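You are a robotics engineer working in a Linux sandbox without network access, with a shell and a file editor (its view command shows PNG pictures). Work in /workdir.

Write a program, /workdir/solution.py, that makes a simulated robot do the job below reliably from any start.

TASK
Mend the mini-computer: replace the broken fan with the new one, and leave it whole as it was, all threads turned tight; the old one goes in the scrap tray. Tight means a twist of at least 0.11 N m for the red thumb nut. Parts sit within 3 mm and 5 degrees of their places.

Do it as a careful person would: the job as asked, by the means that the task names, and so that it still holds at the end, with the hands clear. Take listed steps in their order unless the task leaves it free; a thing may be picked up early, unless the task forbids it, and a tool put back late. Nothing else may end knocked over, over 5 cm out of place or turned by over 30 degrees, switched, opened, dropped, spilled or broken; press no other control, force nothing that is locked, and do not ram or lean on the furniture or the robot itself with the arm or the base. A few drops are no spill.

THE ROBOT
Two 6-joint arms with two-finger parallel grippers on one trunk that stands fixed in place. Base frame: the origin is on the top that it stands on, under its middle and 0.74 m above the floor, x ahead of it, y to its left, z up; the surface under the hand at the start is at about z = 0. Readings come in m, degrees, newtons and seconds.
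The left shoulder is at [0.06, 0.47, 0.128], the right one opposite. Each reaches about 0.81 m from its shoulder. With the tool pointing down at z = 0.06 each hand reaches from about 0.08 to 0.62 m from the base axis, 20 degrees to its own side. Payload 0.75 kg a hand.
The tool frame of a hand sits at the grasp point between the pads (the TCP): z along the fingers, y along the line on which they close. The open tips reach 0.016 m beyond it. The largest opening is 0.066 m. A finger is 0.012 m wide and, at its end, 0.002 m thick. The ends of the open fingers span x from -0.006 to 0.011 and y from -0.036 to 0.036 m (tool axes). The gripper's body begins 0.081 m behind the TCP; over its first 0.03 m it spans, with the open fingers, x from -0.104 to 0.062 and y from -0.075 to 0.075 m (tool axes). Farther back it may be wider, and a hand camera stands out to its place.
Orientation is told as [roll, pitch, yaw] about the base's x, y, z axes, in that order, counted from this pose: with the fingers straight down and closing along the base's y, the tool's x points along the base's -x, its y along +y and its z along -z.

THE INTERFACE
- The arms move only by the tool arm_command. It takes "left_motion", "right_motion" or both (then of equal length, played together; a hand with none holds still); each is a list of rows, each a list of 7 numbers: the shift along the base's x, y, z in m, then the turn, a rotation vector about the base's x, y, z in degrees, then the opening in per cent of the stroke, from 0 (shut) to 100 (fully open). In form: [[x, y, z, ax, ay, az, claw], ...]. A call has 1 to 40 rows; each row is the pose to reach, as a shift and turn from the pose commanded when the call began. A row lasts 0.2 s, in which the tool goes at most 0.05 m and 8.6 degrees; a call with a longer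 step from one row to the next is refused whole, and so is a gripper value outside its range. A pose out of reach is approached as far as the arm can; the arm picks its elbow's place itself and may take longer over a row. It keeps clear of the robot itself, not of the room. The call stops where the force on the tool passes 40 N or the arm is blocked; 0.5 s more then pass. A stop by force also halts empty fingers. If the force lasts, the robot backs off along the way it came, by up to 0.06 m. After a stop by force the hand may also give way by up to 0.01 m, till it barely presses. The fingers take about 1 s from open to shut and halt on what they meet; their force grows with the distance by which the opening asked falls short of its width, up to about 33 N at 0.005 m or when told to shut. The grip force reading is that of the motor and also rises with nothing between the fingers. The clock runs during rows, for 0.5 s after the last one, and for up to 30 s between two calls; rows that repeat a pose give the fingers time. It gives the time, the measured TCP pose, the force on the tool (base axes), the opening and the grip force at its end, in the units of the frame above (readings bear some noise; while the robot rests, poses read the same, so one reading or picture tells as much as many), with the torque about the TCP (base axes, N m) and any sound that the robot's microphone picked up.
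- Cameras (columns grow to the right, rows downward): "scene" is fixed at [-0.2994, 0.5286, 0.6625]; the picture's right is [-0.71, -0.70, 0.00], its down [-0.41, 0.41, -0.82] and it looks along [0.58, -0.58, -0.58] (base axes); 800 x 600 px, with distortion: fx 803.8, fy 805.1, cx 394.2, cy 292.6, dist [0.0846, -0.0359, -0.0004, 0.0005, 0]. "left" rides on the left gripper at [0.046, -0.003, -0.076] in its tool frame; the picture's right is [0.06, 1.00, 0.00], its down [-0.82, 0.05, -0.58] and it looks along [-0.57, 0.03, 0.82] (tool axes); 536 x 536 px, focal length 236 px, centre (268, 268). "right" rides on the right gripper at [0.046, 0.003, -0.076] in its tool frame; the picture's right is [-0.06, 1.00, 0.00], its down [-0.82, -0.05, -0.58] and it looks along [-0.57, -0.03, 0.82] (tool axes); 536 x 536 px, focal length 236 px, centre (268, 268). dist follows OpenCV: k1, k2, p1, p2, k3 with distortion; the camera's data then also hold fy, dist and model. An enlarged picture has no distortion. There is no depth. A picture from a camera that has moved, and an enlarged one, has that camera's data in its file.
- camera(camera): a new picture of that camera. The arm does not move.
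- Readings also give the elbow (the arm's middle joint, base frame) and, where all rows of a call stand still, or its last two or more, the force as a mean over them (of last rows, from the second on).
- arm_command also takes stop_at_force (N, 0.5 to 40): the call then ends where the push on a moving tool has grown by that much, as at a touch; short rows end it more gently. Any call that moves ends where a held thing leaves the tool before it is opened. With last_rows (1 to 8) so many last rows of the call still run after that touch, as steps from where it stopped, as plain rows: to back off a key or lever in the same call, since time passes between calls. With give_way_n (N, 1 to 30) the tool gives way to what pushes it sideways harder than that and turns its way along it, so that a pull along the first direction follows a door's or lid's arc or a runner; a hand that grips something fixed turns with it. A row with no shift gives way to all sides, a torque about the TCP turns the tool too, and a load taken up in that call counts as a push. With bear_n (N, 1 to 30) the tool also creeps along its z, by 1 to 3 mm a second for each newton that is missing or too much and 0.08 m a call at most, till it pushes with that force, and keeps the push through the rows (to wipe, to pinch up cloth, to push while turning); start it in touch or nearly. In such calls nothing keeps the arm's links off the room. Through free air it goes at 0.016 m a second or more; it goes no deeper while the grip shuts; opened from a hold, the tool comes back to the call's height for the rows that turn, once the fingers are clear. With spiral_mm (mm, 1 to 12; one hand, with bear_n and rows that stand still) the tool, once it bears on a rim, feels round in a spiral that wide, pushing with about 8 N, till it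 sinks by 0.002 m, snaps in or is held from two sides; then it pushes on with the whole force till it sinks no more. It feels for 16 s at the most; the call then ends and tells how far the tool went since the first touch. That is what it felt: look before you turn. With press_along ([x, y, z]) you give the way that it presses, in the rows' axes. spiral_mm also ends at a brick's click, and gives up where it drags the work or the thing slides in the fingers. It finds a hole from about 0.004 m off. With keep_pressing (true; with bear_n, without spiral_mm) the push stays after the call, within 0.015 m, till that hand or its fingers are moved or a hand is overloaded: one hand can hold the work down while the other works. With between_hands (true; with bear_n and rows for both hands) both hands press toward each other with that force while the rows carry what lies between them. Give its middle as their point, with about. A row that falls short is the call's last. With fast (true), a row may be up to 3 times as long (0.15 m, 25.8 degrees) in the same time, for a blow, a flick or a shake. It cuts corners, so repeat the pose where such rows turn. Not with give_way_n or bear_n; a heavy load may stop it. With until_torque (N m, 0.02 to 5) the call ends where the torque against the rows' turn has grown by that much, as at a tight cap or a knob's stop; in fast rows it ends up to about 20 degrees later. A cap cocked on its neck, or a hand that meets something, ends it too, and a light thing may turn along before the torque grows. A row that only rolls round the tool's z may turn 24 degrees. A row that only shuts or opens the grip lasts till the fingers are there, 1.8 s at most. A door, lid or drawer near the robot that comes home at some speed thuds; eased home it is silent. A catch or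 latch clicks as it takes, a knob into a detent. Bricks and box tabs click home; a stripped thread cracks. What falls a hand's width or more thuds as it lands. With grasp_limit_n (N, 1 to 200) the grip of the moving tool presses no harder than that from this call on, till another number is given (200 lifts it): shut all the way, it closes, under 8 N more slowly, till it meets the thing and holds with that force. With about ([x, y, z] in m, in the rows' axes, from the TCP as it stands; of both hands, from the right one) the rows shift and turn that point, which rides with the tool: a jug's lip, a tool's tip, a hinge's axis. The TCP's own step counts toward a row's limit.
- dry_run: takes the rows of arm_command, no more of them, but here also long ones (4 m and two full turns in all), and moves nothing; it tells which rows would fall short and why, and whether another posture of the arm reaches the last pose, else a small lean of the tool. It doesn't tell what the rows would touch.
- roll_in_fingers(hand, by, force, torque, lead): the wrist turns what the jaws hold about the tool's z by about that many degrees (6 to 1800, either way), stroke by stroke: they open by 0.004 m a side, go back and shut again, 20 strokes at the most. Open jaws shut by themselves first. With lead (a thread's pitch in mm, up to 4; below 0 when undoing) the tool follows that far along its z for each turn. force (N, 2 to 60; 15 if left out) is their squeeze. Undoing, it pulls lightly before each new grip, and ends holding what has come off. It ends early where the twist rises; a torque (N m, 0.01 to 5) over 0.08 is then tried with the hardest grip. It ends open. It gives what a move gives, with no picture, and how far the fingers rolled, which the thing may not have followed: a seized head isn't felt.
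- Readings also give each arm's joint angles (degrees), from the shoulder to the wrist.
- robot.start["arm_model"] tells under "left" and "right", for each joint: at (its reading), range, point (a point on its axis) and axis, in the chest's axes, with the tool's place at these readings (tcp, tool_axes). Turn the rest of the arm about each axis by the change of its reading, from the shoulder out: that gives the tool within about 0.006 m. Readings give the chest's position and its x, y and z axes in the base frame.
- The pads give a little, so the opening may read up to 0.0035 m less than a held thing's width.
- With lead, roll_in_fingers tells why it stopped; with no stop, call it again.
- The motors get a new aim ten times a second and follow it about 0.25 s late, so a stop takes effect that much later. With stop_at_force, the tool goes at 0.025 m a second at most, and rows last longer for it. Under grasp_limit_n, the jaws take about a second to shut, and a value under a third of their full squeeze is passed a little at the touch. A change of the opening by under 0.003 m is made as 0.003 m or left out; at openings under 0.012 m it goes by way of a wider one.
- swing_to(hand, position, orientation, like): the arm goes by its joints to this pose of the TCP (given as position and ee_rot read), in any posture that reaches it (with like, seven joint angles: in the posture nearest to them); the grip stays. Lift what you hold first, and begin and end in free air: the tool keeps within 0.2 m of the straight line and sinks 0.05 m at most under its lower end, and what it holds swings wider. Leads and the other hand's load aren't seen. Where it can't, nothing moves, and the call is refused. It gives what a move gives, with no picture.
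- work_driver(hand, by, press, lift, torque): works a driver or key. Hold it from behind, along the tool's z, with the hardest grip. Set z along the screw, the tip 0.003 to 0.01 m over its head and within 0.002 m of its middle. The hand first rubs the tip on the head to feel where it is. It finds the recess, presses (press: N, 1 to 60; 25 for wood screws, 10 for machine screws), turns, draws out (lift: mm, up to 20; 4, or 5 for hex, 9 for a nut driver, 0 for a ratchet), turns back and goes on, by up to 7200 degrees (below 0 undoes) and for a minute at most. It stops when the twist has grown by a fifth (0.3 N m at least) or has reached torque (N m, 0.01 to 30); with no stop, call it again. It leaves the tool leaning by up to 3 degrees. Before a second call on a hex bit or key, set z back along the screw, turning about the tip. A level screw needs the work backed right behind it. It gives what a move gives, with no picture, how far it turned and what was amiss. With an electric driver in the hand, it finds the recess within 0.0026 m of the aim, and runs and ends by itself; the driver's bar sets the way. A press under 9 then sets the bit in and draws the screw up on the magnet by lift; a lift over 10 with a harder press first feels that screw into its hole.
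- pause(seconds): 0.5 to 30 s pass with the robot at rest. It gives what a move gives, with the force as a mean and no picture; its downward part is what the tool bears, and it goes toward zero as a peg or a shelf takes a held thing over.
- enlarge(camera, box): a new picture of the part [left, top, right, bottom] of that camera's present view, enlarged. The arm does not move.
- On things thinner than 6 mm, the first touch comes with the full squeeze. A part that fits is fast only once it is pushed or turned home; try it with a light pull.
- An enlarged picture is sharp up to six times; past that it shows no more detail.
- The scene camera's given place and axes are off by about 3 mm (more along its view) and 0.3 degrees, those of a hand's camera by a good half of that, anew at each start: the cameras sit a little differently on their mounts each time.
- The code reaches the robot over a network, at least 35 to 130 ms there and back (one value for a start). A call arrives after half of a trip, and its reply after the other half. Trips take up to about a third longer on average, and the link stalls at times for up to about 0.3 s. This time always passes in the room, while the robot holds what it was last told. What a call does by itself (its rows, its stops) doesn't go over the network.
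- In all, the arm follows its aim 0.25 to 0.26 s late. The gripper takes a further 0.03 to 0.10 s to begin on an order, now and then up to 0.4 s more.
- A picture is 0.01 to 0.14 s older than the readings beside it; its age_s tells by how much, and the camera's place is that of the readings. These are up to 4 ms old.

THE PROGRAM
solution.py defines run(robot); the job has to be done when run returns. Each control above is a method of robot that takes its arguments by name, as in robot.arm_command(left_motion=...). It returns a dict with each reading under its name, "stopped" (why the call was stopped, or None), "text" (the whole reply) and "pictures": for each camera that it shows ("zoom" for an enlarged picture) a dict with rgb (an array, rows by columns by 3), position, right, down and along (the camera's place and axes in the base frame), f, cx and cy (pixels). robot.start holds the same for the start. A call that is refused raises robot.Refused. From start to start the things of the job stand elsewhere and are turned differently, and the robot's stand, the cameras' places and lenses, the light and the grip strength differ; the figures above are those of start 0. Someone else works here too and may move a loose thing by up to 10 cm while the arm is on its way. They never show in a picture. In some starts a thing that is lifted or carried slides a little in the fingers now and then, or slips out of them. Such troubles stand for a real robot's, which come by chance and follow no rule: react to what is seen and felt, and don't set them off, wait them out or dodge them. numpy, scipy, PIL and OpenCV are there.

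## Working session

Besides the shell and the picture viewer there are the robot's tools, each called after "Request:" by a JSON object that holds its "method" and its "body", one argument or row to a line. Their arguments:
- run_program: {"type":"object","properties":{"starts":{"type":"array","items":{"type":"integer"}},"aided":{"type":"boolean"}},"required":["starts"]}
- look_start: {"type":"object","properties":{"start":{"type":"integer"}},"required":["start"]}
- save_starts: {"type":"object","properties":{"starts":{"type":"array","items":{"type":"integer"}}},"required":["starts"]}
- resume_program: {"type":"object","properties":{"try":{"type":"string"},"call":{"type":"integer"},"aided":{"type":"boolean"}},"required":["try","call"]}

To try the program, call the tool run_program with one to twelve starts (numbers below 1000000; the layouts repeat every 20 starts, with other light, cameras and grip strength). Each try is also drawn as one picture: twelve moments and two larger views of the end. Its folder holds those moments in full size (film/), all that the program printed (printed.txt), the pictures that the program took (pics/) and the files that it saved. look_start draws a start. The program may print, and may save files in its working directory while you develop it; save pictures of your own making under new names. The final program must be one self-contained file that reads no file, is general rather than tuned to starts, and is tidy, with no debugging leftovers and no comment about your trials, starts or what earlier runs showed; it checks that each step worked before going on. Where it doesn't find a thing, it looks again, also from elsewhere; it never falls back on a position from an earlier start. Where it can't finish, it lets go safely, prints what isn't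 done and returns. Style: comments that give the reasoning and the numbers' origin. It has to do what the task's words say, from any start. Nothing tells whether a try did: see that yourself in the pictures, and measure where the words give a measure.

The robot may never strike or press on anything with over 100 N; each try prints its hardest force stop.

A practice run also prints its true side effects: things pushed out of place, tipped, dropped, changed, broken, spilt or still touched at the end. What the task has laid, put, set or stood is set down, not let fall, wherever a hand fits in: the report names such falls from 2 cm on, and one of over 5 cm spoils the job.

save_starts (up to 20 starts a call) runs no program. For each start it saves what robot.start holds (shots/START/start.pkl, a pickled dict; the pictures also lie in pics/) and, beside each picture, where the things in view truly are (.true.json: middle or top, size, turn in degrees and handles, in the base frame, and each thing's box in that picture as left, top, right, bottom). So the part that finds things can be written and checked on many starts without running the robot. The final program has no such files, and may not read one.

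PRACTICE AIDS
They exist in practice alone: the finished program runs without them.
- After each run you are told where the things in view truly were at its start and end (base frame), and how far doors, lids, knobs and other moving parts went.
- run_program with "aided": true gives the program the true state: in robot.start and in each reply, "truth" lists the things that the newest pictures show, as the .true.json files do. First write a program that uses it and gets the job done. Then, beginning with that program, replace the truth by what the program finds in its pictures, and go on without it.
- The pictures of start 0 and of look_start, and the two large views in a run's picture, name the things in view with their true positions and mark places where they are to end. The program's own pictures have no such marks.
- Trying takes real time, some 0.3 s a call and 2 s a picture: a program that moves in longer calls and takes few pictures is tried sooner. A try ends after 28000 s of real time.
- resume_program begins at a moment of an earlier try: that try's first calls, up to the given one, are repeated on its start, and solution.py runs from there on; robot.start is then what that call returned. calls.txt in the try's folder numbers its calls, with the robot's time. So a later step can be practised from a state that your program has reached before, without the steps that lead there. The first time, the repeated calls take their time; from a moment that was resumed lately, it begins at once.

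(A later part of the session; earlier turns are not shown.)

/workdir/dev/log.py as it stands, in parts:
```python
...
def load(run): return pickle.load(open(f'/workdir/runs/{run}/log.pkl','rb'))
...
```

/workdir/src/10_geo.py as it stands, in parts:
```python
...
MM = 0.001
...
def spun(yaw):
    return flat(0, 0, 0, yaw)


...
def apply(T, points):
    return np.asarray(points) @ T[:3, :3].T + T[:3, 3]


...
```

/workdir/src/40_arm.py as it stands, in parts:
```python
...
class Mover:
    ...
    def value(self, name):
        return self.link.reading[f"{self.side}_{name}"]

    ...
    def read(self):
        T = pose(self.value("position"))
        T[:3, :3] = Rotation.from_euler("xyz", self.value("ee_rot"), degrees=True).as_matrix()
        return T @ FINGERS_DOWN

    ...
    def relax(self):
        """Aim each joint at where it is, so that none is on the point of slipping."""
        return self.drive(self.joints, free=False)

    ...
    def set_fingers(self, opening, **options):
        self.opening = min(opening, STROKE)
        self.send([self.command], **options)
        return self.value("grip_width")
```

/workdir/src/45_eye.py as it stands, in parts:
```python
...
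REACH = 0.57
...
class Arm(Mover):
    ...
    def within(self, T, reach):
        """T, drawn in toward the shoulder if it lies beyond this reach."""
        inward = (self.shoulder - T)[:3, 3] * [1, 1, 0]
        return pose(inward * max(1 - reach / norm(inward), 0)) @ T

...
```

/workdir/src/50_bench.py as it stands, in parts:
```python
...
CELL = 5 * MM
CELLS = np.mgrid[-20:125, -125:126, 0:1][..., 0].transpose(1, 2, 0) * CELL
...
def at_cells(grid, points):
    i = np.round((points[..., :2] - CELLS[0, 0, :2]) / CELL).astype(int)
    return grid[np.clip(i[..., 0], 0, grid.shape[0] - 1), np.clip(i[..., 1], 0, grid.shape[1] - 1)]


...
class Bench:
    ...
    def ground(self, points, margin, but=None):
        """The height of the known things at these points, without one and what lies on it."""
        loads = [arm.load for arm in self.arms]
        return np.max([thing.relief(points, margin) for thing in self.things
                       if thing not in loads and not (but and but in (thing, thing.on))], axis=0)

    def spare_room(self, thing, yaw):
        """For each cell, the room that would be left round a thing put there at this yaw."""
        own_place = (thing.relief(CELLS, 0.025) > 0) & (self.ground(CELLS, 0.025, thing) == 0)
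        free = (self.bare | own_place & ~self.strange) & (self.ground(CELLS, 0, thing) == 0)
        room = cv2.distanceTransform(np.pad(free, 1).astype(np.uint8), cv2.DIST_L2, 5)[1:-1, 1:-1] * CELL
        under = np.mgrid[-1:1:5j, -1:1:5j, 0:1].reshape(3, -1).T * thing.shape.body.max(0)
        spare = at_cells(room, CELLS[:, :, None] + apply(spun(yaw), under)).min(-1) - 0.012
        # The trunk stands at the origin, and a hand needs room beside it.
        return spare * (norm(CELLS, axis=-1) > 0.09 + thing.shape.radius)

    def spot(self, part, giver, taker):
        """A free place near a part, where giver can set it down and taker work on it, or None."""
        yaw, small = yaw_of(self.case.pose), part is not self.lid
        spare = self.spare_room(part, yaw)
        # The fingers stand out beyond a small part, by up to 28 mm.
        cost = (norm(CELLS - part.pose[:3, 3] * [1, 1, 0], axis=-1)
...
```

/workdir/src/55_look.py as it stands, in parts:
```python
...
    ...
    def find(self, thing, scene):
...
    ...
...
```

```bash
    even = cv2.erode(((steep < 0.016) & (view.hidden == 0)).astype(np.uint8), np.ones((3, 3)))
    k, seen = view.index(view.project(CELLS))
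    patch = cv2.connectedComponents(even, connectivity=4)[1].ravel()[k] * seen
    return patch == 1 + np.bincount(patch.ravel(), minlength=2)[1:].argmax()


def box_round(view, point, radius):
    """The square of a picture that shows all within radius of a point."""
    half = min(radius / view.pixel_size(point), view.size[0] / 2)
    middle = np.clip(view.project(point), half, view.size - half)
    return [int(v) for v in (*(middle - half), *(middle + half))]


class Sight(Bench):
    """Finds the things, and keeps their poses up to date."""

    def landmark(self, thing):
        """The thing whose fit tells best where this one is."""
        if self.case in (thing, thing.on):
            return self.lid if self.lid.on else self.case
        return thing

    def without_twin(self, view, thing):
        """The view with the other nut hidden, so that one isn't taken for the other."""
        for nut in self.nuts:
            if thing in self.nuts and nut is not thing and not nut.lost:
                view.hide(apply(nut.pose, nut.shape.body * [1.3, 1.3, 1]))
        return view

    def survey(self):
        """With both hands out of the way, map the bare bench and find what is lost."""
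        for arm in self.arms:
            self.go_home(arm)
        scene = View(self.link.call("camera", camera="scene")["pictures"]["scene"])
        bare = np.any([bare_cells(view) for view in [scene] + [arm.view() for arm in self.arms]], axis=0)
        self.bare = cv2.morphologyEx(bare.astype(np.uint8), cv2.MORPH_CLOSE, np.ones((3, 3))) > 0
        for thing in self.things:
            self.strange = ~self.bare & (self.ground(CELLS, 0.03) == 0)
            if thing.lost:
                thing.searches += 1
                if not (isinstance(thing, Part) and thing.was_seen and self.hunt(thing)):
                    self.find(thing, scene)

    def find(self, thing, scene):
        """Search all the work area for a thing that lies level: in the scene picture, then from
        the hands at several places. The scene picture, which may mislead, is left out every other time."""
        mark = self.landmark(thing)
        shape = {NEW_FAN_SHAPE: FAR_NEW_FAN_SHAPE, OLD_FAN_SHAPE: FAR_OLD_FAN_SHAPE}.get(mark.shape, mark.shape)
        if mark is self.lid and all(nut.on for nut in self.nuts):
            shape = SHUT_SHAPE
        height = mark.pose[2, 3] if mark.on else 0
        # Once the case is known, its two diagonals mustn't be mixed up.
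        turn = 12 if self.case in (mark, mark.on) and not all(nut.on for nut in self.nuts) else 90
        places = [None] * (thing.searches % 2) + [(0.25, 0.2), (0.38, 0.25), (0.2, 0.05), (0.36, 0.05),
                                                  (0.2, -0.1), (0.36, -0.12), (0.25, 0.38)]
        for place in places:
            guess = flat(*(place or (0.28, 0.06)), height, yaw_of(mark.pose))
            view, doubt = scene, [0.12, 0.12, 3 * MM, 0.4, 0.4, turn]
            if place:
                arm = self.nearest_arm(guess)
                self.clear_for(arm)
                arm.set_fingers(STROKE)
                self.travel(arm, flat(*place, 0.18, 0) @ FINGERS_DOWN)
                view, doubt = arm.view(), arm.doubt(guess, 0.06, turn)
            fit = locate(self.without_twin(view, thing), shape, guess, doubt)
            if fit.match > 0.9 * shape.sure and fit.shown > 0.6:
                mark.seen_at(levelled(fit.pose, height))
                return
        raise Missing(thing, "is nowhere to be seen")

    def hunt(self, part):
        """Search for a part in any pose round where it fell or was last seen: from above, then
        from all sides. Gives whether it was found."""
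        arm, (x, y) = self.nearest_arm(part.pose), part.pose[:2, 3]
        arm = self.arms[0] if self.arms[0].reaches(part.pose) else arm
        point, radius = np.array([x, y, 0.02]), 0.1 if part.searches % 3 else 0.16
        self.clear_for(arm)
        arm.set_fingers(STROKE)
        # The camera looks under the gripper's body, so from the side that body is toward the part.
        above, aside = ([flat(x, y, 0.16, yaw + 50 * part.searches) @ FINGERS_DOWN @ pose((off, 0, 0))
                         for yaw in (0, 180, 90, 270)] for off in (0, 0.12))
        poses = [[arm.within(T, REACH - 0.02) for T in group] for group in (above, aside)]
        above, aside = ([T for T in group if self.awkwardness(arm, T, part) < 4] for group in poses)
        best = None
        for T in above[:2] + aside:
            self.travel(arm, T)
            view = arm.view()
            self.level(arm, view)
            view = self.without_twin(arm.view(box_round(view, point, radius + part.shape.radius / 2)), part)
            for shape in filter(None, (part.shape, part.other_side)):
                fit = locate_askew(view, shape, point, radius)
                lowest = apply(fit.pose, shape.body)[:, 2].min()
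                score = fit.match / shape.sure * (fit.shown > 0.55 and -0.015 < lowest < 0.065)
                if score > (best[0] if best else 0.9):
                    best = score, shape, fit.pose
            if best and best[0] > 1.15:
                break
        if best:
            _, shape, T = best
            if shape is not part.shape:
                part.turn_over()
            self.note(part, max((T @ spun(yaw) for yaw in range(0, 360, shape.period or 360)),
                                key=lambda T: np.sum((T * part.pose)[:3, :3])))
        return bool(best)

    def misfit(self, part, T):
        """How far a part at T is from its seat, in shares of the 3 mm and 5 degrees allowed."""
        miss = gap(self.case.pose @ part.seat, T)
        yaw = wrap(miss[5], part.shape.period) if part.shape.period else 0
        return max(norm(miss[:2]) / (3 * MM), abs(miss[2]) / (3 * MM), tilt_of(T) / 5, abs(yaw) / 5)

    def note(self, part, T):
        """Take a part to lie at T: in its seat, flat on the bench, or askew."""
        if not part.flipped and self.misfit(part, T) < 1:
            part.lay(part.seat, self.case)
        elif tilt_of(T) < 7 and abs(T[2, 3]) < 8 * MM and not self.ground(T[:3, 3], 0, part):
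            part.lay(levelled(T, 0))
        else:
            part.lay(T, askew=True)

    def level(self, arm, view):
        """Correct the arm's error by the case or the tray, if one of them is well in view."""
        for large in (self.landmark(self.case), self.tray):
            fit = locate(view, large.shape, large.pose, arm.doubt(large.pose, 8 * MM, 3))
            if fit.match > large.shape.sure and fit.shown > 0.6:
                large.seen_at(arm.level_by(view, fit, large.pose[2, 3]))
                break

    def look(self, arm, thing, shift=2 * MM, mark=None):
        """Correct a thing's pose, and the arm's error, by a picture from where the hand is."""
        mark = mark or self.landmark(thing)
        shape = mark.shape
        view = self.without_twin(arm.view(CLOSE_UP if mark in self.nuts else None), mark)
        # A small thing's own fit is too poor in tilt, so a large one nearby has to give it.
        small = shape.radius < 0.05
        if mark not in self.nuts and (mark.askew or small and arm.doubt(mark.pose, 0, 0)[3] > 1):
            self.level(arm, view)
        if mark.askew:
            fit = locate(view, shape, mark.pose, np.array([shift] * 3 + [1000 * shift] * 3))
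            if fit.match < shape.sure:
                fit = max(fit, locate_askew(view, shape, mark.pose[:3, 3], 0.03), key=Fit.worth)
        else:
            steady = np.where(small, [1, 1, 1, 0.1, 0.1, 1], 1)
            fit = locate(view, shape, mark.pose, arm.doubt(mark.pose, shift, 2 + 300 * shift) * steady)
            if fit.match < shape.sure:
                # Someone may have moved it by up to 0.1 m.
                far = locate(view, shape, mark.pose, [0.04, 0.04, 4 * MM, 2.5, 2.5, 12] * steady)
                if far.match > shape.sure and far.shown > 0.55:
                    fit = far
        if fit.match < 0.75 * shape.sure or fit.shown < 0.1:
            raise Missing(mark.on or mark)
        if mark.askew:
            mark.lay(fit.pose, askew=True)
        else:
            mark.seen_at(arm.level_by(view, fit, mark.pose[2, 3], tilt=not small))
        return view

    def overlook(self, arm, T):
        """Take a hand, turned as in T, to where its camera sees the whole case, and look."""
        T = pose(self.case.pose[:3, 3] + 0.15 * UP - T[:3, 3]) @ T @ pose((-0.01, 0, 0))
        self.travel(arm, arm.within(T, REACH - 0.025))
        return self.look(arm, self.case, 8 * MM)

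    def check_seat(self, part, view):
        """Make sure by this view that a part lies in its seat."""
        fit = locate(view, part.shape, part.pose, np.array([2 * MM, 2 * MM, 2 * MM, 2, 2, 3]))
        if fit.match < 0.75 * part.shape.sure or self.misfit(part, fit.pose) > 1:
            part.lay(fit.pose, askew=True)
            part.fast = False
            raise Missing(part, "doesn't lie in its place")
E
cat > src/60_handling.py <<'E'


# ---------------------------------------------------------------- taking and placing parts

# How far to the side, in the tool's frame, the lid is held to look past it at the case.
PEEK = 0.05


class Handling(Sight):
    """Takes parts and sets them down."""

    def turned(self, part, T):
        """The poses in which a part may lie at T. The lid and the duct keep the way they face."""
        step = 360 if part in (self.lid, self.duct) else part.shape.period or 45
        return [T @ spun(yaw) for yaw in range(0, 360, step)]

    def lying_at(self, part, spot):
        """The ways to set a part down at a spot, the best first. One that is far from level may
        have to be let go at a slant, and a flipped one is stood on edge to get at its other side."""
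        yaws = (0, 90, -90, 180) if part is self.lid else (0, 45, -45, 90, -90, 135, -135, 180)
        slants = (90, 0) if part.flipped else (0, 20) if part.askew else (0,)
        goals = []
        for slant in slants:
            for spin in range(0, 360, 360 if not slant else 90 if part.shape.period else 45):
                T = pose(turn=(slant, 0, 0)) @ spun(spin)
                body = apply(T, part.shape.body)
                T = pose(-np.r_[body.mean(0)[:2], body[:, 2].min()]) @ T
                goals += [spot @ spun(yaw) @ T for yaw in yaws]
        return goals

    def fuss(self, part, goal):
        """The cost of the work that is left if a part is set down at goal."""
        if part.flipped:
            return 0 if part is self.old_fan else (90 - tilt_of(goal)) / 20
        turn = abs(wrap(yaw_of(goal) - yaw_of(self.case.pose))) * (part in (self.lid, self.duct))
        return tilt_of(goal) / 15 + turn / 180

    def easiest(self, arm, part, grasp, goals, limit=IMPOSSIBLE):
        """The least cost with which this grasp sets a part down at one of the goals, and that goal."""
        best = limit, goals[0]
        for goal in goals:
            cost, T = self.fuss(part, goal), goal @ grasp
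            if part is self.lid and goal[2, 3] > 0.02 and not part.on:
                cost += (max(arm.stretch(raised(T, 0.025) @ pose((-PEEK, 0, 0))) - 0.58, 0) / 0.005) ** 2
            cost += self.awkwardness(arm, T, part, best[0] - cost)
            if cost < best[0]:
                best = cost, goal
        return best

    def best_grasp(self, arm, part, goals, square):
        """The least cost of taking a part to one of the goals, and the grasp for it."""
        best = IMPOSSIBLE, None
        for cost, grasp in part.grasps(square):
            if cost < best[0]:
                cost += self.awkwardness(arm, part.pose @ grasp, part, best[0] - cost)
            if cost < best[0]:
                limit = best[0] - cost
                rest = self.easiest(arm, part, grasp, goals, limit)[0]
                if rest < limit:
                    best = cost + rest, grasp
        return best

    def choose(self, part, goals_of, square):
        """The least cost of taking a part to a goal, and the arm for it. goals_of holds each arm's goals."""
        return min(((self.best_grasp(arm, part, goals, square)[0] + 0.5 * self.arms.index(arm), arm)
                    for arm, goals in goals_of.items()), key=lambda pair: pair[0], default=(np.inf, None))

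    def approach(self, arm, part, grasp_for):
        """Bring the open fingers over a part till it is seen where it was expected."""
        self.clear_for(arm)
        arm.set_fingers(part.opening)
        for _ in range(4):
            grasp = grasp_for()
            if grasp is None:
                break
            expected = part.pose @ grasp
            if part.on is self.case:
                self.overlook(arm, expected)
            else:
                self.travel(arm, drawn_back(expected, 0.05))
                self.look(arm, part, 8 * MM)
            change, expected = gap(expected, part.pose @ grasp), part.pose @ grasp
            if norm(change[:3]) < 0.025 and norm(change[3:]) < 12:
                arm.go(drawn_back(expected, 0.02))
                self.look(arm, part, 4 * MM, part if part in self.nuts else None)
                change = gap(expected, part.pose @ grasp)
                if norm(change[:3]) < 0.012 and norm(change[3:]) < 12:
                    return grasp
        raise Mishap(f"the {arm.side} hand can't get at the {part.name}")

    def shut_on(self, arm, part):
        """The pads give, so the opening reads up to 3.5 mm less than the part's width."""
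        if not -4.5 * MM < arm.set_fingers(0) - part.shape.width < 2.5 * MM:
            arm.set_fingers(part.opening)
            raise Missing(part.on or part, "isn't between the fingers")

    def grip(self, arm, part, goals, square):
        grasp = self.approach(arm, part, lambda: self.best_grasp(arm, part, goals, square)[1])
        T = part.pose @ grasp
        arm.settle(drawn_back(T, 0.014), 2 * MM, height=3 * MM)
        if not part.askew:
            arm.settle(T, 2 * MM)
        elif arm.lower(T, 9 * MM, MM, -T[:3, 2]) > 4 * MM:
            raise Missing(part, "lies where the fingers don't fit")
        arm.relax()
        self.shut_on(arm, part)

    def lift(self, arm, part):
        """Lift a gripped part off, and make sure that the case stays behind."""
        arm.load, arm.grip = part, inv(arm.tool) @ part.pose
        arm.grip[1, 3] = 0
        start, was_on = arm.tool, part.on
        part.lay(part.pose, askew=part.askew)
        part.fast = False
        arm.go(raised(start, 0.008), step=3 * MM, free=False)
        arm.go(raised(start, 0.02), step=0.01)
        view = arm.view()
        if was_on and part is not self.lid:
            mark = self.landmark(self.case)
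            fit = locate(view, mark.shape, raised(mark.pose, 4 * MM), [3 * MM, 3 * MM, 5 * MM, 3, 3, 3])
            if fit.pose[2, 3] - mark.pose[2, 3] > 5 * MM and fit.match > mark.shape.sure:
                arm.go(start, step=3 * MM, free=False)
                part.lay(part.seat, self.case)
                self.let_go(arm)
                raise Mishap(f"the {part.name} didn't come off")

    def take(self, arm, part, goals, square):
        self.grip(arm, part, goals, square)
        self.lift(arm, part)

    def let_go(self, arm):
        """Ease the push, open the fingers and draw them back clear of the part."""
        arm.load = None
        arm.relax()
        arm.set_fingers(arm.value("grip_width") + 16 * MM)
        arm.go(drawn_back(arm.tool, 0.03), step=0.01)

    def set_down(self, arm, goals):
        """Set the load down on the level ground at the easiest of the goals, and let go."""
        part = arm.load
        goal = self.easiest(arm, part, inv(arm.grip), goals)[1]
        self.travel(arm, raised(goal, 0.02) @ inv(arm.grip))
        arm.view()
        T = goal @ inv(arm.grip)
        doubt = min(3 * arm.doubt(T, 0, 0)[2], 9 * MM)
        arm.go(raised(T, doubt + 4 * MM), step=0.01)
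        if arm.lower(T, doubt + MM, doubt + 9 * MM) > 13 * MM:
            arm.go(raised(T, 0.03))
            self.bare &= norm(CELLS - goal[:3, 3], axis=-1) > part.shape.radius
            raise Mishap(f"something lies where the {part.name} was to go")
        T = arm.tool @ arm.grip
        if tilt_of(goal) > 45:
            part.lay(T, askew=True)
            part.turn_over()
            self.let_go(arm)
        else:
            part.lay(levelled(T, goal[2, 3] * (tilt_of(goal) < 1)))
            self.let_go(arm)
            self.look(arm, part, 4 * MM)

    def put_aside(self, part, takers=()):
        """Set a part on a free spot, if possible within reach of one of the takers."""
        self.survey()
        goals_of = {}
        for arm in self.arms:
            taker = arm if arm in takers or not takers or part.flipped else takers[0]
            for spot in (self.spot(part, arm, taker), self.spot(part, arm, arm)):
                if spot is not None:
                    goals_of.setdefault(arm, self.lying_at(part, spot))
        cost, arm = self.choose(part, goals_of, bool(part.on))
        if cost >= IMPOSSIBLE:
            raise Mishap(f"there is no way to put the {part.name} aside")
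        self.take(arm, part, goals_of[arm], bool(part.on))
        self.set_down(arm, goals_of[arm])

    def make_ready(self, part, goal, seated):
        """Move a part till one arm can take it straight to the goal, and give that arm. If it is
        to be seated there, it has to lie flat and be taken squarely."""
        takers = [arm for arm in self.arms if arm.reaches(goal)] or [self.nearest_arm(goal)]
        for tries in range(5):
            if not (seated and (part.askew or part.flipped)):
                goals_of = {arm: self.turned(part, goal) for arm in self.arms}
                cost, arm = self.choose(part, goals_of, seated or bool(part.on))
                if cost < (IMPOSSIBLE if tries else 5):
                    return arm
            self.put_aside(part, takers)
        raise Mishap(f"the {part.name} can't be taken to its place")

    def shift_case(self, by):
        self.case.local = pose(by * [1, 1, 0]) @ self.case.local

    def slide_case(self, goal):
        """Slide the case by the boss on its lid; it is too heavy for a hand to lift."""
        goals = [goal @ self.lid.seat]
        cost, arm = self.choose(self.lid, {arm: goals for arm in self.arms}, False)
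        if cost >= IMPOSSIBLE:
            raise Mishap("the case is out of reach")
        way = goal[:3, 3] - self.case.pose[:3, 3]
        self.grip(arm, self.lid, goals, False)
        start, lead = arm.tool, np.zeros(3)
        for _ in range(4):
            # The drag holds the soft arm back, so the aim leads by what is still missing.
            arm.go(pose(way + lead) @ start, step=5 * MM, free=False)
            short = (way - (arm.tool - start)[:3, 3]) * [1, 1, 0]
            lead += short
            if norm(short) < 3 * MM:
                break
        self.shift_case((arm.tool - start)[:3, 3])
        self.let_go(arm)
        self.look(arm, self.case, 4 * MM)

    def aim(self, arm, tool_at):
        """Measure where the load's seat is from close by. tool_at gives the tool's pose that puts
        the load some height over the seat."""
        part = arm.load
        if part is self.lid:
            # The lid hides the case. It is looked past from two places to one side, and what the
            # distance does to the result is reckoned back to no distance.
            seen = []
            for aside, shift in ((PEEK, 5 * MM), (PEEK / 2, 1.5 * MM)):
                self.travel(arm, tool_at(part.entry + 4 * MM) @ pose((-aside, 0, 0)))
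                self.look(arm, self.case, shift)
                seen.append(self.case.pose[:3, 3])
            self.shift_case(seen[1] - seen[0])
        elif part in self.nuts:
            # The lid has play on the studs, so the stud itself is sought, just above the held nut.
            self.look(arm, self.case, 4 * MM)
            arm.settle(tool_at(0.026), 2 * MM, height=2 * MM)
            stud = raised(self.case.pose @ part.seat, -THREAD)
            fit = locate(arm.view(CLOSE_UP), STUD_SHAPE, stud, [MM, MM, 0.1 * MM, 0.1, 0.1, 0.1])
            if fit.match > STUD_SHAPE.sure and fit.shown > 0.5:
                self.shift_case(fit.pose[:3, 3] - stud[:3, 3])
        else:
            arm.settle(tool_at(part.entry + 6 * MM), 2 * MM, height=2 * MM)
            self.look(arm, self.case)
        if not arm.grip_seen:
            raise Mishap(f"the {part.name} sits badly in the fingers")

    def height_over_seat(self, arm):
        """How far the load is over its seat, by a picture that shows both."""
        if arm.load is not self.lid:
            self.look(arm, self.case)
        return (inv(self.case.pose @ arm.load.seat) @ arm.tool @ arm.grip)[2, 3]

    def enter(self, arm):
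        """Lower the load into its seat in the case. Gives the tool's pose with the load seated."""
        part = arm.load
        goals = self.turned(part, self.case.pose @ part.seat)
        if part in self.nuts:
            # Only the grille tells the height at a corner of the lid, so the camera has to be on that side.
            goals = [goal for goal in goals if (arm.grip @ inv(goal) @ self.case.pose)[0, 3] > 0.04]
        seat = inv(self.case.pose) @ self.easiest(arm, part, inv(arm.grip), goals)[1]

        def tool_at(height):
            return raised(self.case.pose @ seat, height) @ inv(arm.grip)

        if part is not self.lid:
            self.travel(arm, tool_at(0.026 if part in self.nuts else 0.04))
            self.look(arm, self.case, 6 * MM)
        for _ in range(5):
            self.aim(arm, tool_at)
            arm.go(tool_at(part.entry + 8 * MM), step=0.01)
            arm.settle(tool_at(part.entry + 2 * MM), 0.6 * MM, part.shape.radius, 1.5 * MM)
            arm.lower(tool_at(0), part.entry - MM, 5 * MM)
            if self.height_over_seat(arm) < 0.6 * part.entry:
                return tool_at(0)
            arm.go(raised(arm.tool, 6 * MM), step=3 * MM, free=False)
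        raise Mishap(f"the {part.name} doesn't go into its place")
E
cat > src/70_job.py <<'E'


# ---------------------------------------------------------------- the job

# One stroke of the wrist on a nut, in degrees.
STROKE_TURN = 160
# The task asks for 0.11 N m; the roll joint's friction makes the reading unsure by 0.04 N m.
TIGHT = 0.15


class Repair(Handling):
    def __init__(self, robot):
        super().__init__(robot)
        self.case_was_at = None

    def look_around(self):
        self.survey()
        # The arm with more bare bench round it takes the case apart, as it has room for the parts.
        self.arms.sort(key=lambda arm: -self.bare[cells_from(arm) < 0.5].sum())
        self.case_was_at = self.case.pose

    def bring_case_within_reach(self):
        """Slide the closed case a little, if the arms can't work on it where it stands."""
        if self.arms[0].reaches(self.case.pose, 0.005) and all(self.arm_for(
                self.case.pose @ nut.seat) for nut in self.nuts):
            return
        self.survey()
        here, yaw = self.case.pose[:3, 3], yaw_of(self.case.pose)
        spare, way = self.spare_room(self.case, yaw), norm(CELLS - here, axis=-1)
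        # The strokes on the nuts shift the case by up to 15 mm, which has to leave it within reach.
        beyond = np.max([np.min([cells_from(arm, apply(spun(yaw), nut.seat[:3, 3] * [1, 1, 0]))
                                 for arm in self.arms], 0) for nut in self.nuts], 0) - (REACH - 0.02)
        cost = way + 10 * np.maximum(beyond, 0) + np.min([
            0.1 * i + 10 * np.maximum(cells_from(arm) - (REACH - 0.025), 0) for i, arm in enumerate(self.arms)], 0)
        for share in (1, 0.7, 0.4):
            cost[at_cells(spare, here + share * (CELLS - here)) <= min(at_cells(spare, here), 0) - CELL] = np.inf
        if way.ravel()[cost.argmin()] > 0.01:
            self.slide_case(flat(*CELLS.reshape(-1, 3)[cost.argmin()], yaw))

    def over_nut(self, nut, yaw):
        return pose(nut.pose[:3, 3]) @ nut.grasp(yaw)

    def stroke_yaw(self, arm, nut):
        """The tool's yaw in the middle of the least awkward stroke."""
        def cost(yaw):
            q = arm.solve(self.over_nut(nut, yaw))
            if q is None or abs(q[5]) > ROLL - 10 - STROKE_TURN / 2:
                return np.inf
            return sum(self.awkwardness(arm, self.over_nut(nut, yaw + STROKE_TURN * share), nut)
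                       for share in (-0.5, -0.25, 0, 0.25, 0.5))

        return min(range(0, 360, 20), key=cost)

    def centre_on(self, arm, nut, yaw):
        """Put the roll axis on the nut's, or each stroke would drag the case about.
        Gives the nut's height over the lid as seen."""
        fit = locate(arm.view(CLOSE_UP), NUT_SHAPE, nut.pose, [2 * MM, 2 * MM, 2 * MM, 0.1, 0.1, 0.1])
        if fit.match < NUT_SHAPE.sure:
            raise Missing(self.case)
        self.shift_case(fit.pose[:3, 3] - nut.pose[:3, 3])
        arm.settle(self.over_nut(nut, yaw), 1.2 * MM, 0, 1.8 * MM)
        return fit.pose[2, 3] - nut.seat[2, 3] + THREAD

    def turn_nut(self, arm, nut, angle, **options):
        """Grip a nut and turn it. Gives how far the hand turned, and whether the twist stopped it."""
        self.shut_on(arm, nut)
        before = arm.joints[5]
        reply = arm.roll(angle, **options)
        turned = np.sign(angle) * abs(arm.joints[5] - before)
        top = nut.seat[2, 3]
        nut.local = levelled(nut.seat, np.clip(nut.local[2, 3] + PITCH * turned / 360, top - THREAD, top))
        return turned, "torque" in (reply["stopped"] or "")

    def turn_back(self, arm, nut, turned):
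        arm.set_fingers(nut.shape.width + 12 * MM)
        arm.roll(-turned)

    def arm_for_nut(self, nut):
        arm = self.arm_for(self.case.pose @ nut.seat)
        if not arm:
            raise Mishap("a nut is out of reach")
        return arm

    def come_over_nut(self, arm, nut, side):
        """Bring a hand over a nut on its stud, at one end of its stroke. Gives the tool's yaw."""
        yaw = self.stroke_yaw(arm, nut) + side * STROKE_TURN / 2
        self.approach(arm, nut, lambda: inv(nut.pose) @ self.over_nut(nut, yaw))
        arm.settle(raised(self.over_nut(nut, yaw), 0.014), 2 * MM, height=3 * MM)
        arm.go(self.over_nut(nut, yaw), step=0.01)
        return yaw

    def unscrew(self, nut):
        self.survey()
        arm = self.arm_for_nut(nut)
        spot = self.spot(nut, arm, arm)
        if spot is None:
            raise Mishap("there is no room for a nut")
        yaw = self.come_over_nut(arm, nut, -1)
        # Once the nut is at the top of its thread, half a turn more makes sure that it is off.
        for _ in range(30):
            height = self.centre_on(arm, nut, yaw)
            at_top = nut.local[2, 3] > nut.seat[2, 3] - 1e-6
            if at_top and height < THREAD - 1.5 * MM:
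                nut.local, at_top = raised(nut.seat, height - THREAD), False
            self.turn_nut(arm, nut, STROKE_TURN)
            if at_top:
                self.lift(arm, nut)
                self.set_down(arm, self.lying_at(nut, spot))
                return
            self.turn_back(arm, nut, STROKE_TURN)
        raise Mishap("a nut doesn't come off")

    def remove(self, part):
        """Take a part off the case and lay it on the bench."""
        if part.on and self.lid.on:
            self.bring_case_within_reach()
        if part.on and part in self.nuts:
            self.unscrew(part)
        else:
            self.put_aside(part)

    def scrap(self, fan):
        def goals():
            return self.turned(fan, raised(self.tray.pose, TRAY_FLOOR))

        arm = self.make_ready(fan, goals()[0], False)
        self.take(arm, fan, goals(), bool(fan.on))
        goal = self.easiest(arm, fan, inv(arm.grip), goals())[1]
        self.travel(arm, raised(goal, 0.05) @ inv(arm.grip))
        self.look(arm, self.tray, 8 * MM)
        self.set_down(arm, goals())
        if apart(fan.pose, self.tray.pose) > 0.025:
            raise Missing(fan, "doesn't lie in the tray")
        fan.lay(inv(self.tray.pose) @ fan.pose, self.tray)

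    def fetch(self, part):
        """Get a part into a hand that reaches its seat, once that is seen to be ready for it."""
        arm = self.make_ready(part, self.case.pose @ part.seat, True)
        goals = self.turned(part, self.case.pose @ part.seat)
        grasp = self.best_grasp(arm, part, goals, True)[1]
        self.clear_for(arm)
        arm.set_fingers(STROKE)
        view = self.overlook(arm, self.easiest(arm, part, grasp, goals)[1] @ grasp)
        under = {self.duct: self.new_fan, self.lid: self.duct}.get(part)
        if under:
            self.check_seat(under, arm.view(box_round(view, under.pose[:3, 3], 0.05)))
        self.take(arm, part, self.turned(part, self.case.pose @ part.seat), True)
        return arm

    def fit(self, part):
        """Put a part in its place in the case, and see that it lies there."""
        if part.on:
            self.put_aside(part)
        arm = self.fetch(part)
        self.link.heard = ""
        T = self.enter(arm)
        if part is self.new_fan:
            # A push fit goes home under 30 N at the most, and is heard to snap.
            for depth in range(6, 31, 3):
                if "snap" in self.link.heard or arm.value("ft_force")[2] > 30:
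                    break
                arm.go(raised(T, -depth * MM), free=False)
            part.fast = "snap" in self.link.heard
        part.lay(part.seat, self.case)
        self.let_go(arm)
        self.check_seat(part, arm.view() if part is self.lid else self.look(arm, self.case))
        if part is self.new_fan and not part.fast:
            raise Mishap("the new fan didn't snap in")

    def screw_on(self, nut):
        self.bring_case_within_reach()
        if not nut.on:
            arm = self.fetch(nut)
            self.enter(arm)
            nut.lay(nut.seat, self.case)
            self.let_go(arm)
        arm = self.arm_for_nut(nut)
        yaw, stops = self.come_over_nut(arm, nut, 1), 0
        for stroke in range(30):
            height = self.centre_on(arm, nut, yaw)
            if stroke > 8 and height > THREAD - MM:
                nut.local = nut.seat
                arm.go(raised(arm.tool, 0.03))
                self.unscrew(nut)
                raise Mishap("a nut didn't catch its thread")
            # A stop comes 0.25 s late and the twist grows by 0.005 N m a degree, so the last turn is slow.
            low = min(height, nut.local[2, 3] - nut.seat[2, 3] + THREAD) < 0.8 * PITCH
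            angle, pace = (STROKE_TURN / 2, 4) if low else (STROKE_TURN, 23)
            turned, tight = self.turn_nut(arm, nut, -angle, pace=pace, until_torque=TIGHT)
            # It counts as tight when it is down on the lid and has stood the twist in two grips running.
            stops = stops + 1 if tight and height < 1.5 * MM else 0
            if stops == 2:
                nut.fast = True
                self.let_go(arm)
                return
            self.turn_back(arm, nut, turned)
        raise Mishap("a nut doesn't get tight")

    def open_steps(self):
        """The steps that are left to do, as far as is known, by name."""
        if self.case_was_at is None:
            return [("the whole repair", self.look_around)]
        steps, named = [], dict(zip(self.nuts, ("first nut", "second nut")))
        for part in (*self.nuts, self.lid, self.duct):
            if not self.new_fan.fast and (part.on or part.askew and self.old_fan.on is self.case):
                steps.append((f"taking off the {named.get(part, part.name)}", partial(self.remove, part)))
        if self.old_fan.on is not self.tray:
            steps.append(("scrapping the broken fan", partial(self.scrap, self.old_fan)))
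        for part in (self.new_fan, self.duct, self.lid):
            if not (self.new_fan.fast and part.on):
                steps.append((f"fitting the {part.name}", partial(self.fit, part)))
        for nut in self.nuts:
            if not nut.fast:
                steps.append((f"tightening the {named[nut]}", partial(self.screw_on, nut)))
        if apart(self.case.pose, self.case_was_at) > 0.025:
            steps.append(("sliding the case back", partial(self.slide_case, self.case_was_at)))
        return steps

    def empty_hand(self, arm):
        """Set down what a hand carries, or let go of what it grips."""
        if arm.load:
            spot = self.spot(arm.load, arm, arm)
            if spot is None:
                raise Mishap(f"there is no room for the {arm.load.name}")
            self.set_down(arm, self.lying_at(arm.load, spot))
        elif arm.tool[2, 3] < 0.12:
            self.let_go(arm)

    def recover(self):
        for arm in self.arms:
            self.empty_hand(arm)
        self.survey()

    def withdraw(self, arm):
        """Leave with an empty hand. A load that finds no place is lowered where it is till it rests."""
        with suppress(Mishap, self.link.robot.Refused):
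            if arm.load:
                self.empty_hand(arm)
        with suppress(Mishap, self.link.robot.Refused):
            if arm.load:
                height = (arm.tool @ arm.grip)[2, 3]
                arm.lower(raised(arm.tool, -height), height, 5 * MM)
        with suppress(Mishap, self.link.robot.Refused):
            if arm.opening == 0:
                self.let_go(arm)
        with suppress(Mishap, self.link.robot.Refused):
            self.go_home(arm)


def run(robot):
    repair, mishaps, shaken = Repair(robot), 0, False
    for _ in range(80):
        steps = repair.open_steps()
        if not steps or mishaps > 14:
            break
        name, step = ("clearing up", repair.recover) if shaken else steps[0]
        try:
            step()
            shaken = False
        except (Mishap, robot.Refused) as mishap:
            print(f"While {name}: {mishap}.")
            mishaps, shaken = mishaps + 1, True
    for arm in repair.arms:
        repair.withdraw(arm)
    left = [name for name, _ in repair.open_steps()]
    print("Not done: " + ", ".join(left) + "." if left else "The fan is replaced.")
E
python3 - <<'E'
p='/workdir/src/10_geo.py';s=open(p).read()
s=s.replace("import copy\n","import copy\nfrom contextlib import suppress\nfrom functools import partial\n")
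open(p,'w').write(s)
p='/workdir/dev/hook.py';s=open(p).read()
s=s.replace("_sv=Bench.survey","_sv=Sight.survey").replace("Bench.survey=_s","Sight.survey=_s").replace("bare=np.packbits(self.bare),","bare=np.packbits(self.bare),strange=np.packbits(self.strange),")
s=s.replace("_drive=Mover.drive","""_la=locate_askew
def locate_askew(view,shape,point,radius):
    t=time.time();n=len(LOG);f=_la(view,shape,point,radius);del LOG[n:]
    LOG.append(dict(kind='fit',askew=(point,radius),where=_where()+'/ASKEW',pic=view.data.get('id'),cam=view.pose.copy(),hidden=cv2.imencode('.png',view.hidden)[1],shape=[k for k,v in globals().items() if v is shape][0],guess=pose(point),doubt=None,pose=f.pose.copy(),match=f.match,shown=f.shown,spread=f.spread,t=time.time()-t))
    return f
_ch=Handling.choose
def _c2(self,part,goals_of,square):
    t=time.time();r=_ch(self,part,goals_of,square);LOG.append(dict(kind='note',where=_where(),text='choose %s sq%d -> %.2f %s (%.1f s)'%(part.name,square,r[0],r[1] and r[1].side,time.time()-t)));return r
Handling.choose=_c2
_drive=Mover.drive""")
open(p,'w').write(s)
p='/workdir/dev/log.py';s=open(p).read()
s=s.replace("        elif e['kind'] in('mishap','refused')","        elif e['kind']=='note': print('  ',n,'NOTE',short(e['where']),e['text'])\n        elif e['kind'] in('mishap','refused')")
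open(p,'w').write(s)
E
python3 dev/build.py dev/hook.py && python3 -m pyflakes solution.py 2>&1 | head; python3 -c "
exec(open('solution.py').read())"
```

```text
1863 lines
python3.13: No module named pyflakes
```

```bash
cd /workdir && python3 - <<'E'
def sub(p,a,b):
    s=open(p).read();assert s.count(a)==1,(p,a,s.count(a));open(p,'w').write(s.replace(a,b))
sub('src/50_bench.py','''        free = (self.bare | own_place & ~self.strange) & (self.ground(CELLS, 0, thing) == 0)
        room = cv2.distanceTransform(np.pad(free, 1).astype(np.uint8), cv2.DIST_L2, 5)[1:-1, 1:-1] * CELL
        under = np.mgrid[-1:1:5j, -1:1:5j, 0:1].reshape(3, -1).T * thing.shape.body.max(0)
        spare = at_cells(room, CELLS[:, :, None] + apply(spun(yaw), under)).min(-1) - 0.012
        # The trunk stands at the origin, and a hand needs room beside it.
        return spare * (norm(CELLS, axis=-1) > 0.09 + thing.shape.radius)
''','''        # The trunk stands at the origin, and a hand needs room beside it.
        free = (self.bare | own_place) & (self.ground(CELLS, 0, thing) == 0) & (norm(CELLS, axis=-1) > 0.085)
        outside, inside = (cv2.distanceTransform(np.pad(cells, 1).astype(np.uint8), cv2.DIST_L2, 5)
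                           for cells in (free, ~free))
        room = (outside - inside)[1:-1, 1:-1] * CELL
        under = np.mgrid[-1:1:5j, -1:1:5j, 0:1].reshape(3, -1).T * thing.shape.body.max(0)
        return at_cells(room, CELLS[:, :, None] + apply(spun(yaw), under)).min(-1) - 0.012
''')
sub('src/55_look.py','''        for thing in self.things:
            self.strange = ~self.bare & (self.ground(CELLS, 0.03) == 0)
            if thing.lost:
                thing.searches += 1
                if not (isinstance(thing, Part) and thing.was_seen and self.hunt(thing)):
                    self.find(thing, scene)
''','''        for thing in self.things:
            if thing.lost:
                thing.searches += 1
                if not (isinstance(thing, Part) and thing.was_seen and self.hunt(thing)):
                    self.find(thing, scene)
        self.strange = ~self.bare & (self.ground(CELLS, 0.03) == 0)
''')
sub('src/55_look.py','arm.within(T, REACH - 0.02) for T in group','arm.within(T, REACH - 0.035) for T in group')
sub('src/60_handling.py','goal[2, 3] > 0.02 and','goal[2, 3] > 0.04 and')
sub('src/60_handling.py','''        arm.relax()
        arm.set_fingers(arm.value("grip_width") + 16 * MM)
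''','''        arm.relax()
        if arm.opening == 0:
            arm.set_fingers(arm.value("grip_width") + 16 * MM)
''')
E
python3 dev/build.py dev/hook.py; python3 - <<'E'
import sys;sys.path.insert(0,'/workdir/dev')
from log import *
for run in '022_start1 022_start6 022_start9 022_start11 022_start19 022_start8 020_start3 020_start5 020_start7'.split():
    L=load(run);print(run,[(e['r']['heard'],round(max(e['r'].get('left_ft_force',[0]*3)[2],e['r'].get('right_ft_force',[0]*3)[2]))) for e in L if e['kind']=='call' and e['r'].get('heard')])
E
```

```text
1865 lines
022_start1 [('pop', 0), ('snap', 22)]
022_start6 [('pop', 0), ('snap', 16)]
022_start9 [('pop', -1), ('snap', 18)]
022_start11 [('pop', -1), ('snap', 20)]
022_start19 [('pop', 0), ('snap', 19)]
022_start8 [('pop', 1), ('snap', 18)]
020_start3 [('pop', 0), ('snap', 21)]
020_start5 [('pop', 1), ('snap', 18)]
020_start7 [('pop', 0), ('snap', 15)]
```

Request:
{"method": "run_program", "body": {
  "starts": [18,13,4,0],
  "aided": true
}}

```text
start 18: the program ran to its end; ended at 1589 s after 1152 calls; force stops 0; side effects: none; picture: runs/023_start18/film.png
truly, at the start (base frame, m): mini-computer middle [0.374, -0.028, 0.027], turned -27.0 degrees; air duct middle [0.374, -0.028, 0.041], turned -27.0 degrees; computer lid middle [0.374, -0.028, 0.051], turned -27.0 degrees; new fan middle [0.203, -0.094, 0.006], turned -29.0 degrees; red thumb nut middle [0.296, -0.052, 0.052], turned -27.0 degrees; red thumb nut middle [0.452, -0.003, 0.052], turned -27.0 degrees; broken fan middle [0.374, -0.028, 0.03], turned -27.0 degrees; scrap tray top [0.362, -0.229, 0.004], turned 95.0 degrees; hard drive middle [0.355, -0.334, 0.058], turned -90.0 degrees; hard drive middle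 [0.355, -0.378, 0.058], turned -90.0 degrees; scrap tray middle [0.362, -0.229, 0.013], turned 95.0 degrees; hard drive middle [0.355, -0.422, 0.058], turned -90.0 degrees; server fan middle [0.455, -0.353, 0.048], turned -90.0 degrees; controller card middle [0.261, -0.4, 0.037], turned -90.0 degrees; hard drive middle [0.355, -0.466, 0.058], turned -90.0 degrees; drive holder middle [0.368, -0.4, 0.012], turned -90.0 degrees
truly, at the end (base frame, m): mini-computer middle [0.312, 0.023, 0.027], turned -26.0 degrees; air duct middle [0.312, 0.023, 0.041], turned -26.0 degrees; computer lid middle [0.313, 0.023, 0.051], turned -26.0 degrees; new fan middle [0.312, 0.023, 0.03], turned -26.0 degrees; red thumb nut middle [0.248, 0.001, 0.053], turned 150.0 degrees; red thumb nut middle [0.39, 0.05, 0.052], turned -45.0 degrees; broken fan middle [0.363, -0.229, 0.01], turned -85.0 degrees; scrap tray top [0.362, -0.229, 0.004], turned 95.0 degrees; hard drive middle [0.355, -0.422, 0.058], turned -90.0 degrees; hard drive middle [0.355, -0.378, 0.058], turned -90.0 degrees; hard drive middle [0.355, -0.466, 0.058], turned -90.0 degrees; controller card middle [0.261, -0.4, 0.037], turned -90.0 degrees; hard drive middle [0.355, -0.334, 0.058], turned -90.0 degrees; dust screen middle [0.455, -0.447, 0.056], turned -90.0 degrees; drive holder middle [0.368, -0.4, 0.012], turned -90.0 degrees; server fan middle [0.455, -0.353, 0.048], turned -90.0 degrees
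While tightening the second nut: the case isn't where it was.
While tightening the second nut: the case isn't where it was.
While tightening the second nut: the case isn't where it was.
While tightening the second nut: the case isn't where it was.
While tightening the second nut: the case isn't where it was.
While tightening the second nut: the case isn't where it was.
While tightening the second nut: the case isn't where it was.
While tightening the second nut: the case isn't where it was.
While tightening the second nut: the case isn't where it was.
While tightening the second nut: the case isn't where it was.
While tightening the second nut: the case isn't where it was.
While tightening the second nut: the case isn't where it was.
While tightening the second nut: the case isn't where it was.
While tightening the second nut: the case isn't where it was.
While tightening the second nut: the case isn't where it was.
Not done: tightening the second nut, sliding the case back.
real 2340 s, fits 426 s

start 13: the program ran to its end; ended at 1444 s after 952 calls; force stops 0; side effects: none; picture: runs/023_start13/film.png
truly, at the start (base frame, m): mini-computer middle [0.252, -0.011, 0.027], turned -73.0 degrees; air duct middle [0.252, -0.011, 0.041], turned -73.0 degrees; computer lid middle [0.252, -0.011, 0.051], turned -73.0 degrees; new fan middle [0.315, -0.155, 0.006], turned -10.0 degrees; red thumb nut middle [0.179, 0.028, 0.052], turned -73.0 degrees; red thumb nut middle [0.324, -0.05, 0.052], turned -73.0 degrees; broken fan middle [0.252, -0.011, 0.03], turned -73.0 degrees; scrap tray top [0.219, 0.189, 0.004], turned 166.0 degrees; hard drive middle [0.355, -0.284, 0.058], turned -90.0 degrees; hard drive middle [0.355, -0.328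, 0.058], turned -90.0 degrees; server fan middle [0.455, -0.303, 0.048], turned -90.0 degrees; scrap tray middle [0.219, 0.189, 0.013], turned 166.0 degrees; hard drive middle [0.355, -0.372, 0.058], turned -90.0 degrees; controller card middle [0.261, -0.35, 0.037], turned -90.0 degrees; drive holder middle [0.367, -0.35, 0.012], turned -90.0 degrees; repair leaflet middle [0.612, 0.053, 0.133], turned -87.0 degrees
truly, at the end (base frame, m): mini-computer middle [0.248, -0.004, 0.027], turned -77.0 degrees; air duct middle [0.248, -0.004, 0.041], turned -77.0 degrees; computer lid middle [0.247, -0.004, 0.051], turned -78.0 degrees; new fan middle [0.248, -0.004, 0.03], turned 13.0 degrees; red thumb nut middle [0.179, 0.04, 0.052], turned 90.0 degrees; red thumb nut middle [0.317, -0.047, 0.052], turned 156.0 degrees; broken fan middle [0.218, 0.188, 0.01], turned -105.0 degrees; scrap tray top [0.219, 0.189, 0.004], turned 166.0 degrees; hard drive middle [0.355, -0.416, 0.058], turned -90.0 degrees; hard drive middle [0.355, -0.372, 0.058], turned -90.0 degrees; hard drive middle [0.355, -0.328, 0.058], turned -90.0 degrees; controller card middle [0.261, -0.35, 0.037], turned -90.0 degrees; hard drive middle [0.355, -0.284, 0.058], turned -90.0 degrees; dust screen middle [0.455, -0.397, 0.056], turned -90.0 degrees; drive comb middle [0.25, -0.525, 0.008], turned -90.0 degrees; drive holder middle [0.367, -0.35, 0.012], turned -90.0 degrees
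While fitting the new fan: the new fan slipped out of the fingers.
While fitting the new fan: the new fan isn't where it was.
The fan is replaced.
real 2452 s, fits 724 s

start 4: the program ran to its end; ended at 1756 s after 1556 calls; force stops 0; side effects: none; picture: runs/023_start4/film.png
truly, at the start (base frame, m): mini-computer middle [0.191, -0.054, 0.027], turned -111.0 degrees; air duct middle [0.191, -0.054, 0.041], turned -111.0 degrees; computer lid middle [0.191, -0.054, 0.051], turned -111.0 degrees; new fan middle [0.296, -0.205, 0.006], turned 66.0 degrees; red thumb nut middle [0.158, 0.021, 0.052], turned -111.0 degrees; red thumb nut middle [0.225, -0.129, 0.052], turned -111.0 degrees; broken fan middle [0.191, -0.054, 0.03], turned -111.0 degrees; scrap tray top [0.38, -0.023, 0.004], turned -35.0 degrees; hard drive middle [0.355, -0.334, 0.058], turned -90.0 degrees; hard drive middle [0.355, -0.378, 0.058], turned -90.0 degrees; server fan middle [0.455, -0.353, 0.048], turned -90.0 degrees; hard drive middle [0.355, -0.422, 0.058], turned -90.0 degrees; scrap tray middle [0.38, -0.023, 0.013], turned -35.0 degrees; controller card middle [0.261, -0.4, 0.037], turned -90.0 degrees; drive holder middle [0.367, -0.4, 0.012], turned -90.0 degrees; hard drive middle [0.355, -0.466, 0.058], turned -90.0 degrees
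truly, at the end (base frame, m): mini-computer middle [0.21, -0.048, 0.027], turned -136.0 degrees; air duct middle [0.21, -0.048, 0.041], turned -136.0 degrees; computer lid middle [0.21, -0.049, 0.051], turned -136.0 degrees; new fan middle [0.21, -0.048, 0.03], turned 134.0 degrees; red thumb nut middle [0.212, 0.035, 0.052], turned -111.0 degrees; red thumb nut middle [0.209, -0.13, 0.052], turned 49.0 degrees; broken fan middle [0.379, -0.02, 0.01], turned 145.0 degrees; scrap tray top [0.38, -0.023, 0.004], turned -35.0 degrees; hard drive middle [0.355, -0.422, 0.058], turned -90.0 degrees; hard drive middle [0.355, -0.466, 0.058], turned -90.0 degrees; hard drive middle [0.355, -0.378, 0.058], turned -90.0 degrees; controller card middle [0.261, -0.4, 0.037], turned -90.0 degrees; hard drive middle [0.355, -0.334, 0.058], turned -90.0 degrees; dust screen middle [0.455, -0.447, 0.056], turned -90.0 degrees; drive holder middle [0.367, -0.4, 0.012], turned -90.0 degrees; server fan middle [0.455, -0.353, 0.048], turned -90.0 degrees
While fitting the new fan: the new fan doesn't go into its place.
While fitting the new fan: the new fan doesn't go into its place.
While fitting the new fan: the new fan doesn't go into its place.
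While fitting the new fan: the new fan doesn't go into its place.
While fitting the new fan: the new fan doesn't go into its place.
While fitting the new fan: the new fan doesn't go into its place.
The fan is replaced.
real 2485 s, fits 222 s

start 0: the program ran to its end; ended at 1096 s after 885 calls; force stops 0; side effects: none; picture: runs/023_start0/film.png
truly, at the start (base frame, m): mini-computer middle [0.187, 0.07, 0.027], turned -62.0 degrees; air duct middle [0.187, 0.07, 0.041], turned -62.0 degrees; computer lid middle [0.187, 0.07, 0.051], turned -62.0 degrees; new fan middle [0.384, 0.017, 0.006], turned 65.0 degrees; red thumb nut middle [0.109, 0.094, 0.052], turned -62.0 degrees; red thumb nut middle [0.265, 0.045, 0.052], turned -62.0 degrees; broken fan middle [0.187, 0.07, 0.03], turned -62.0 degrees; scrap tray top [0.27, -0.114, 0.004], turned 88.0 degrees; hard drive middle [0.355, -0.234, 0.058], turned -90.0 degrees; scrap tray middle [0.27, -0.114, 0.013], turned 88.0 degrees; hard drive middle [0.355, -0.278, 0.058], turned -90.0 degrees; server fan middle [0.455, -0.253, 0.048], turned -90.0 degrees; hard drive middle [0.355, -0.322, 0.058], turned -90.0 degrees; controller card middle [0.261, -0.3, 0.037], turned -90.0 degrees; repair leaflet middle [0.59, 0.056, 0.133], turned -92.0 degrees; drive holder middle [0.367, -0.3, 0.012], turned -90.0 degrees
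truly, at the end (base frame, m): mini-computer middle [0.181, 0.08, 0.027], turned -66.0 degrees; air duct middle [0.181, 0.08, 0.041], turned -65.0 degrees; computer lid middle [0.182, 0.08, 0.051], turned -66.0 degrees; new fan middle [0.181, 0.08, 0.03], turned 24.0 degrees; red thumb nut middle [0.105, 0.109, 0.052], turned 17.0 degrees; red thumb nut middle [0.258, 0.052, 0.052], turned -176.0 degrees; broken fan middle [0.271, -0.112, 0.01], turned -92.0 degrees; scrap tray top [0.271, -0.114, 0.004], turned 88.0 degrees; hard drive middle [0.355, -0.366, 0.058], turned -90.0 degrees; hard drive middle [0.355, -0.322, 0.058], turned -90.0 degrees; controller card middle [0.261, -0.3, 0.037], turned -90.0 degrees; hard drive middle [0.355, -0.278, 0.058], turned -90.0 degrees; drive comb middle [0.25, -0.475, 0.008], turned -90.0 degrees; server frame middle [0.38, -0.505, 0.068], turned -90.0 degrees; dust screen middle [0.455, -0.347, 0.056], turned -90.0 degrees; hard drive middle [0.355, -0.234, 0.058], turned -90.0 degrees
The fan is replaced.
real 1766 s, fits 131 s
```

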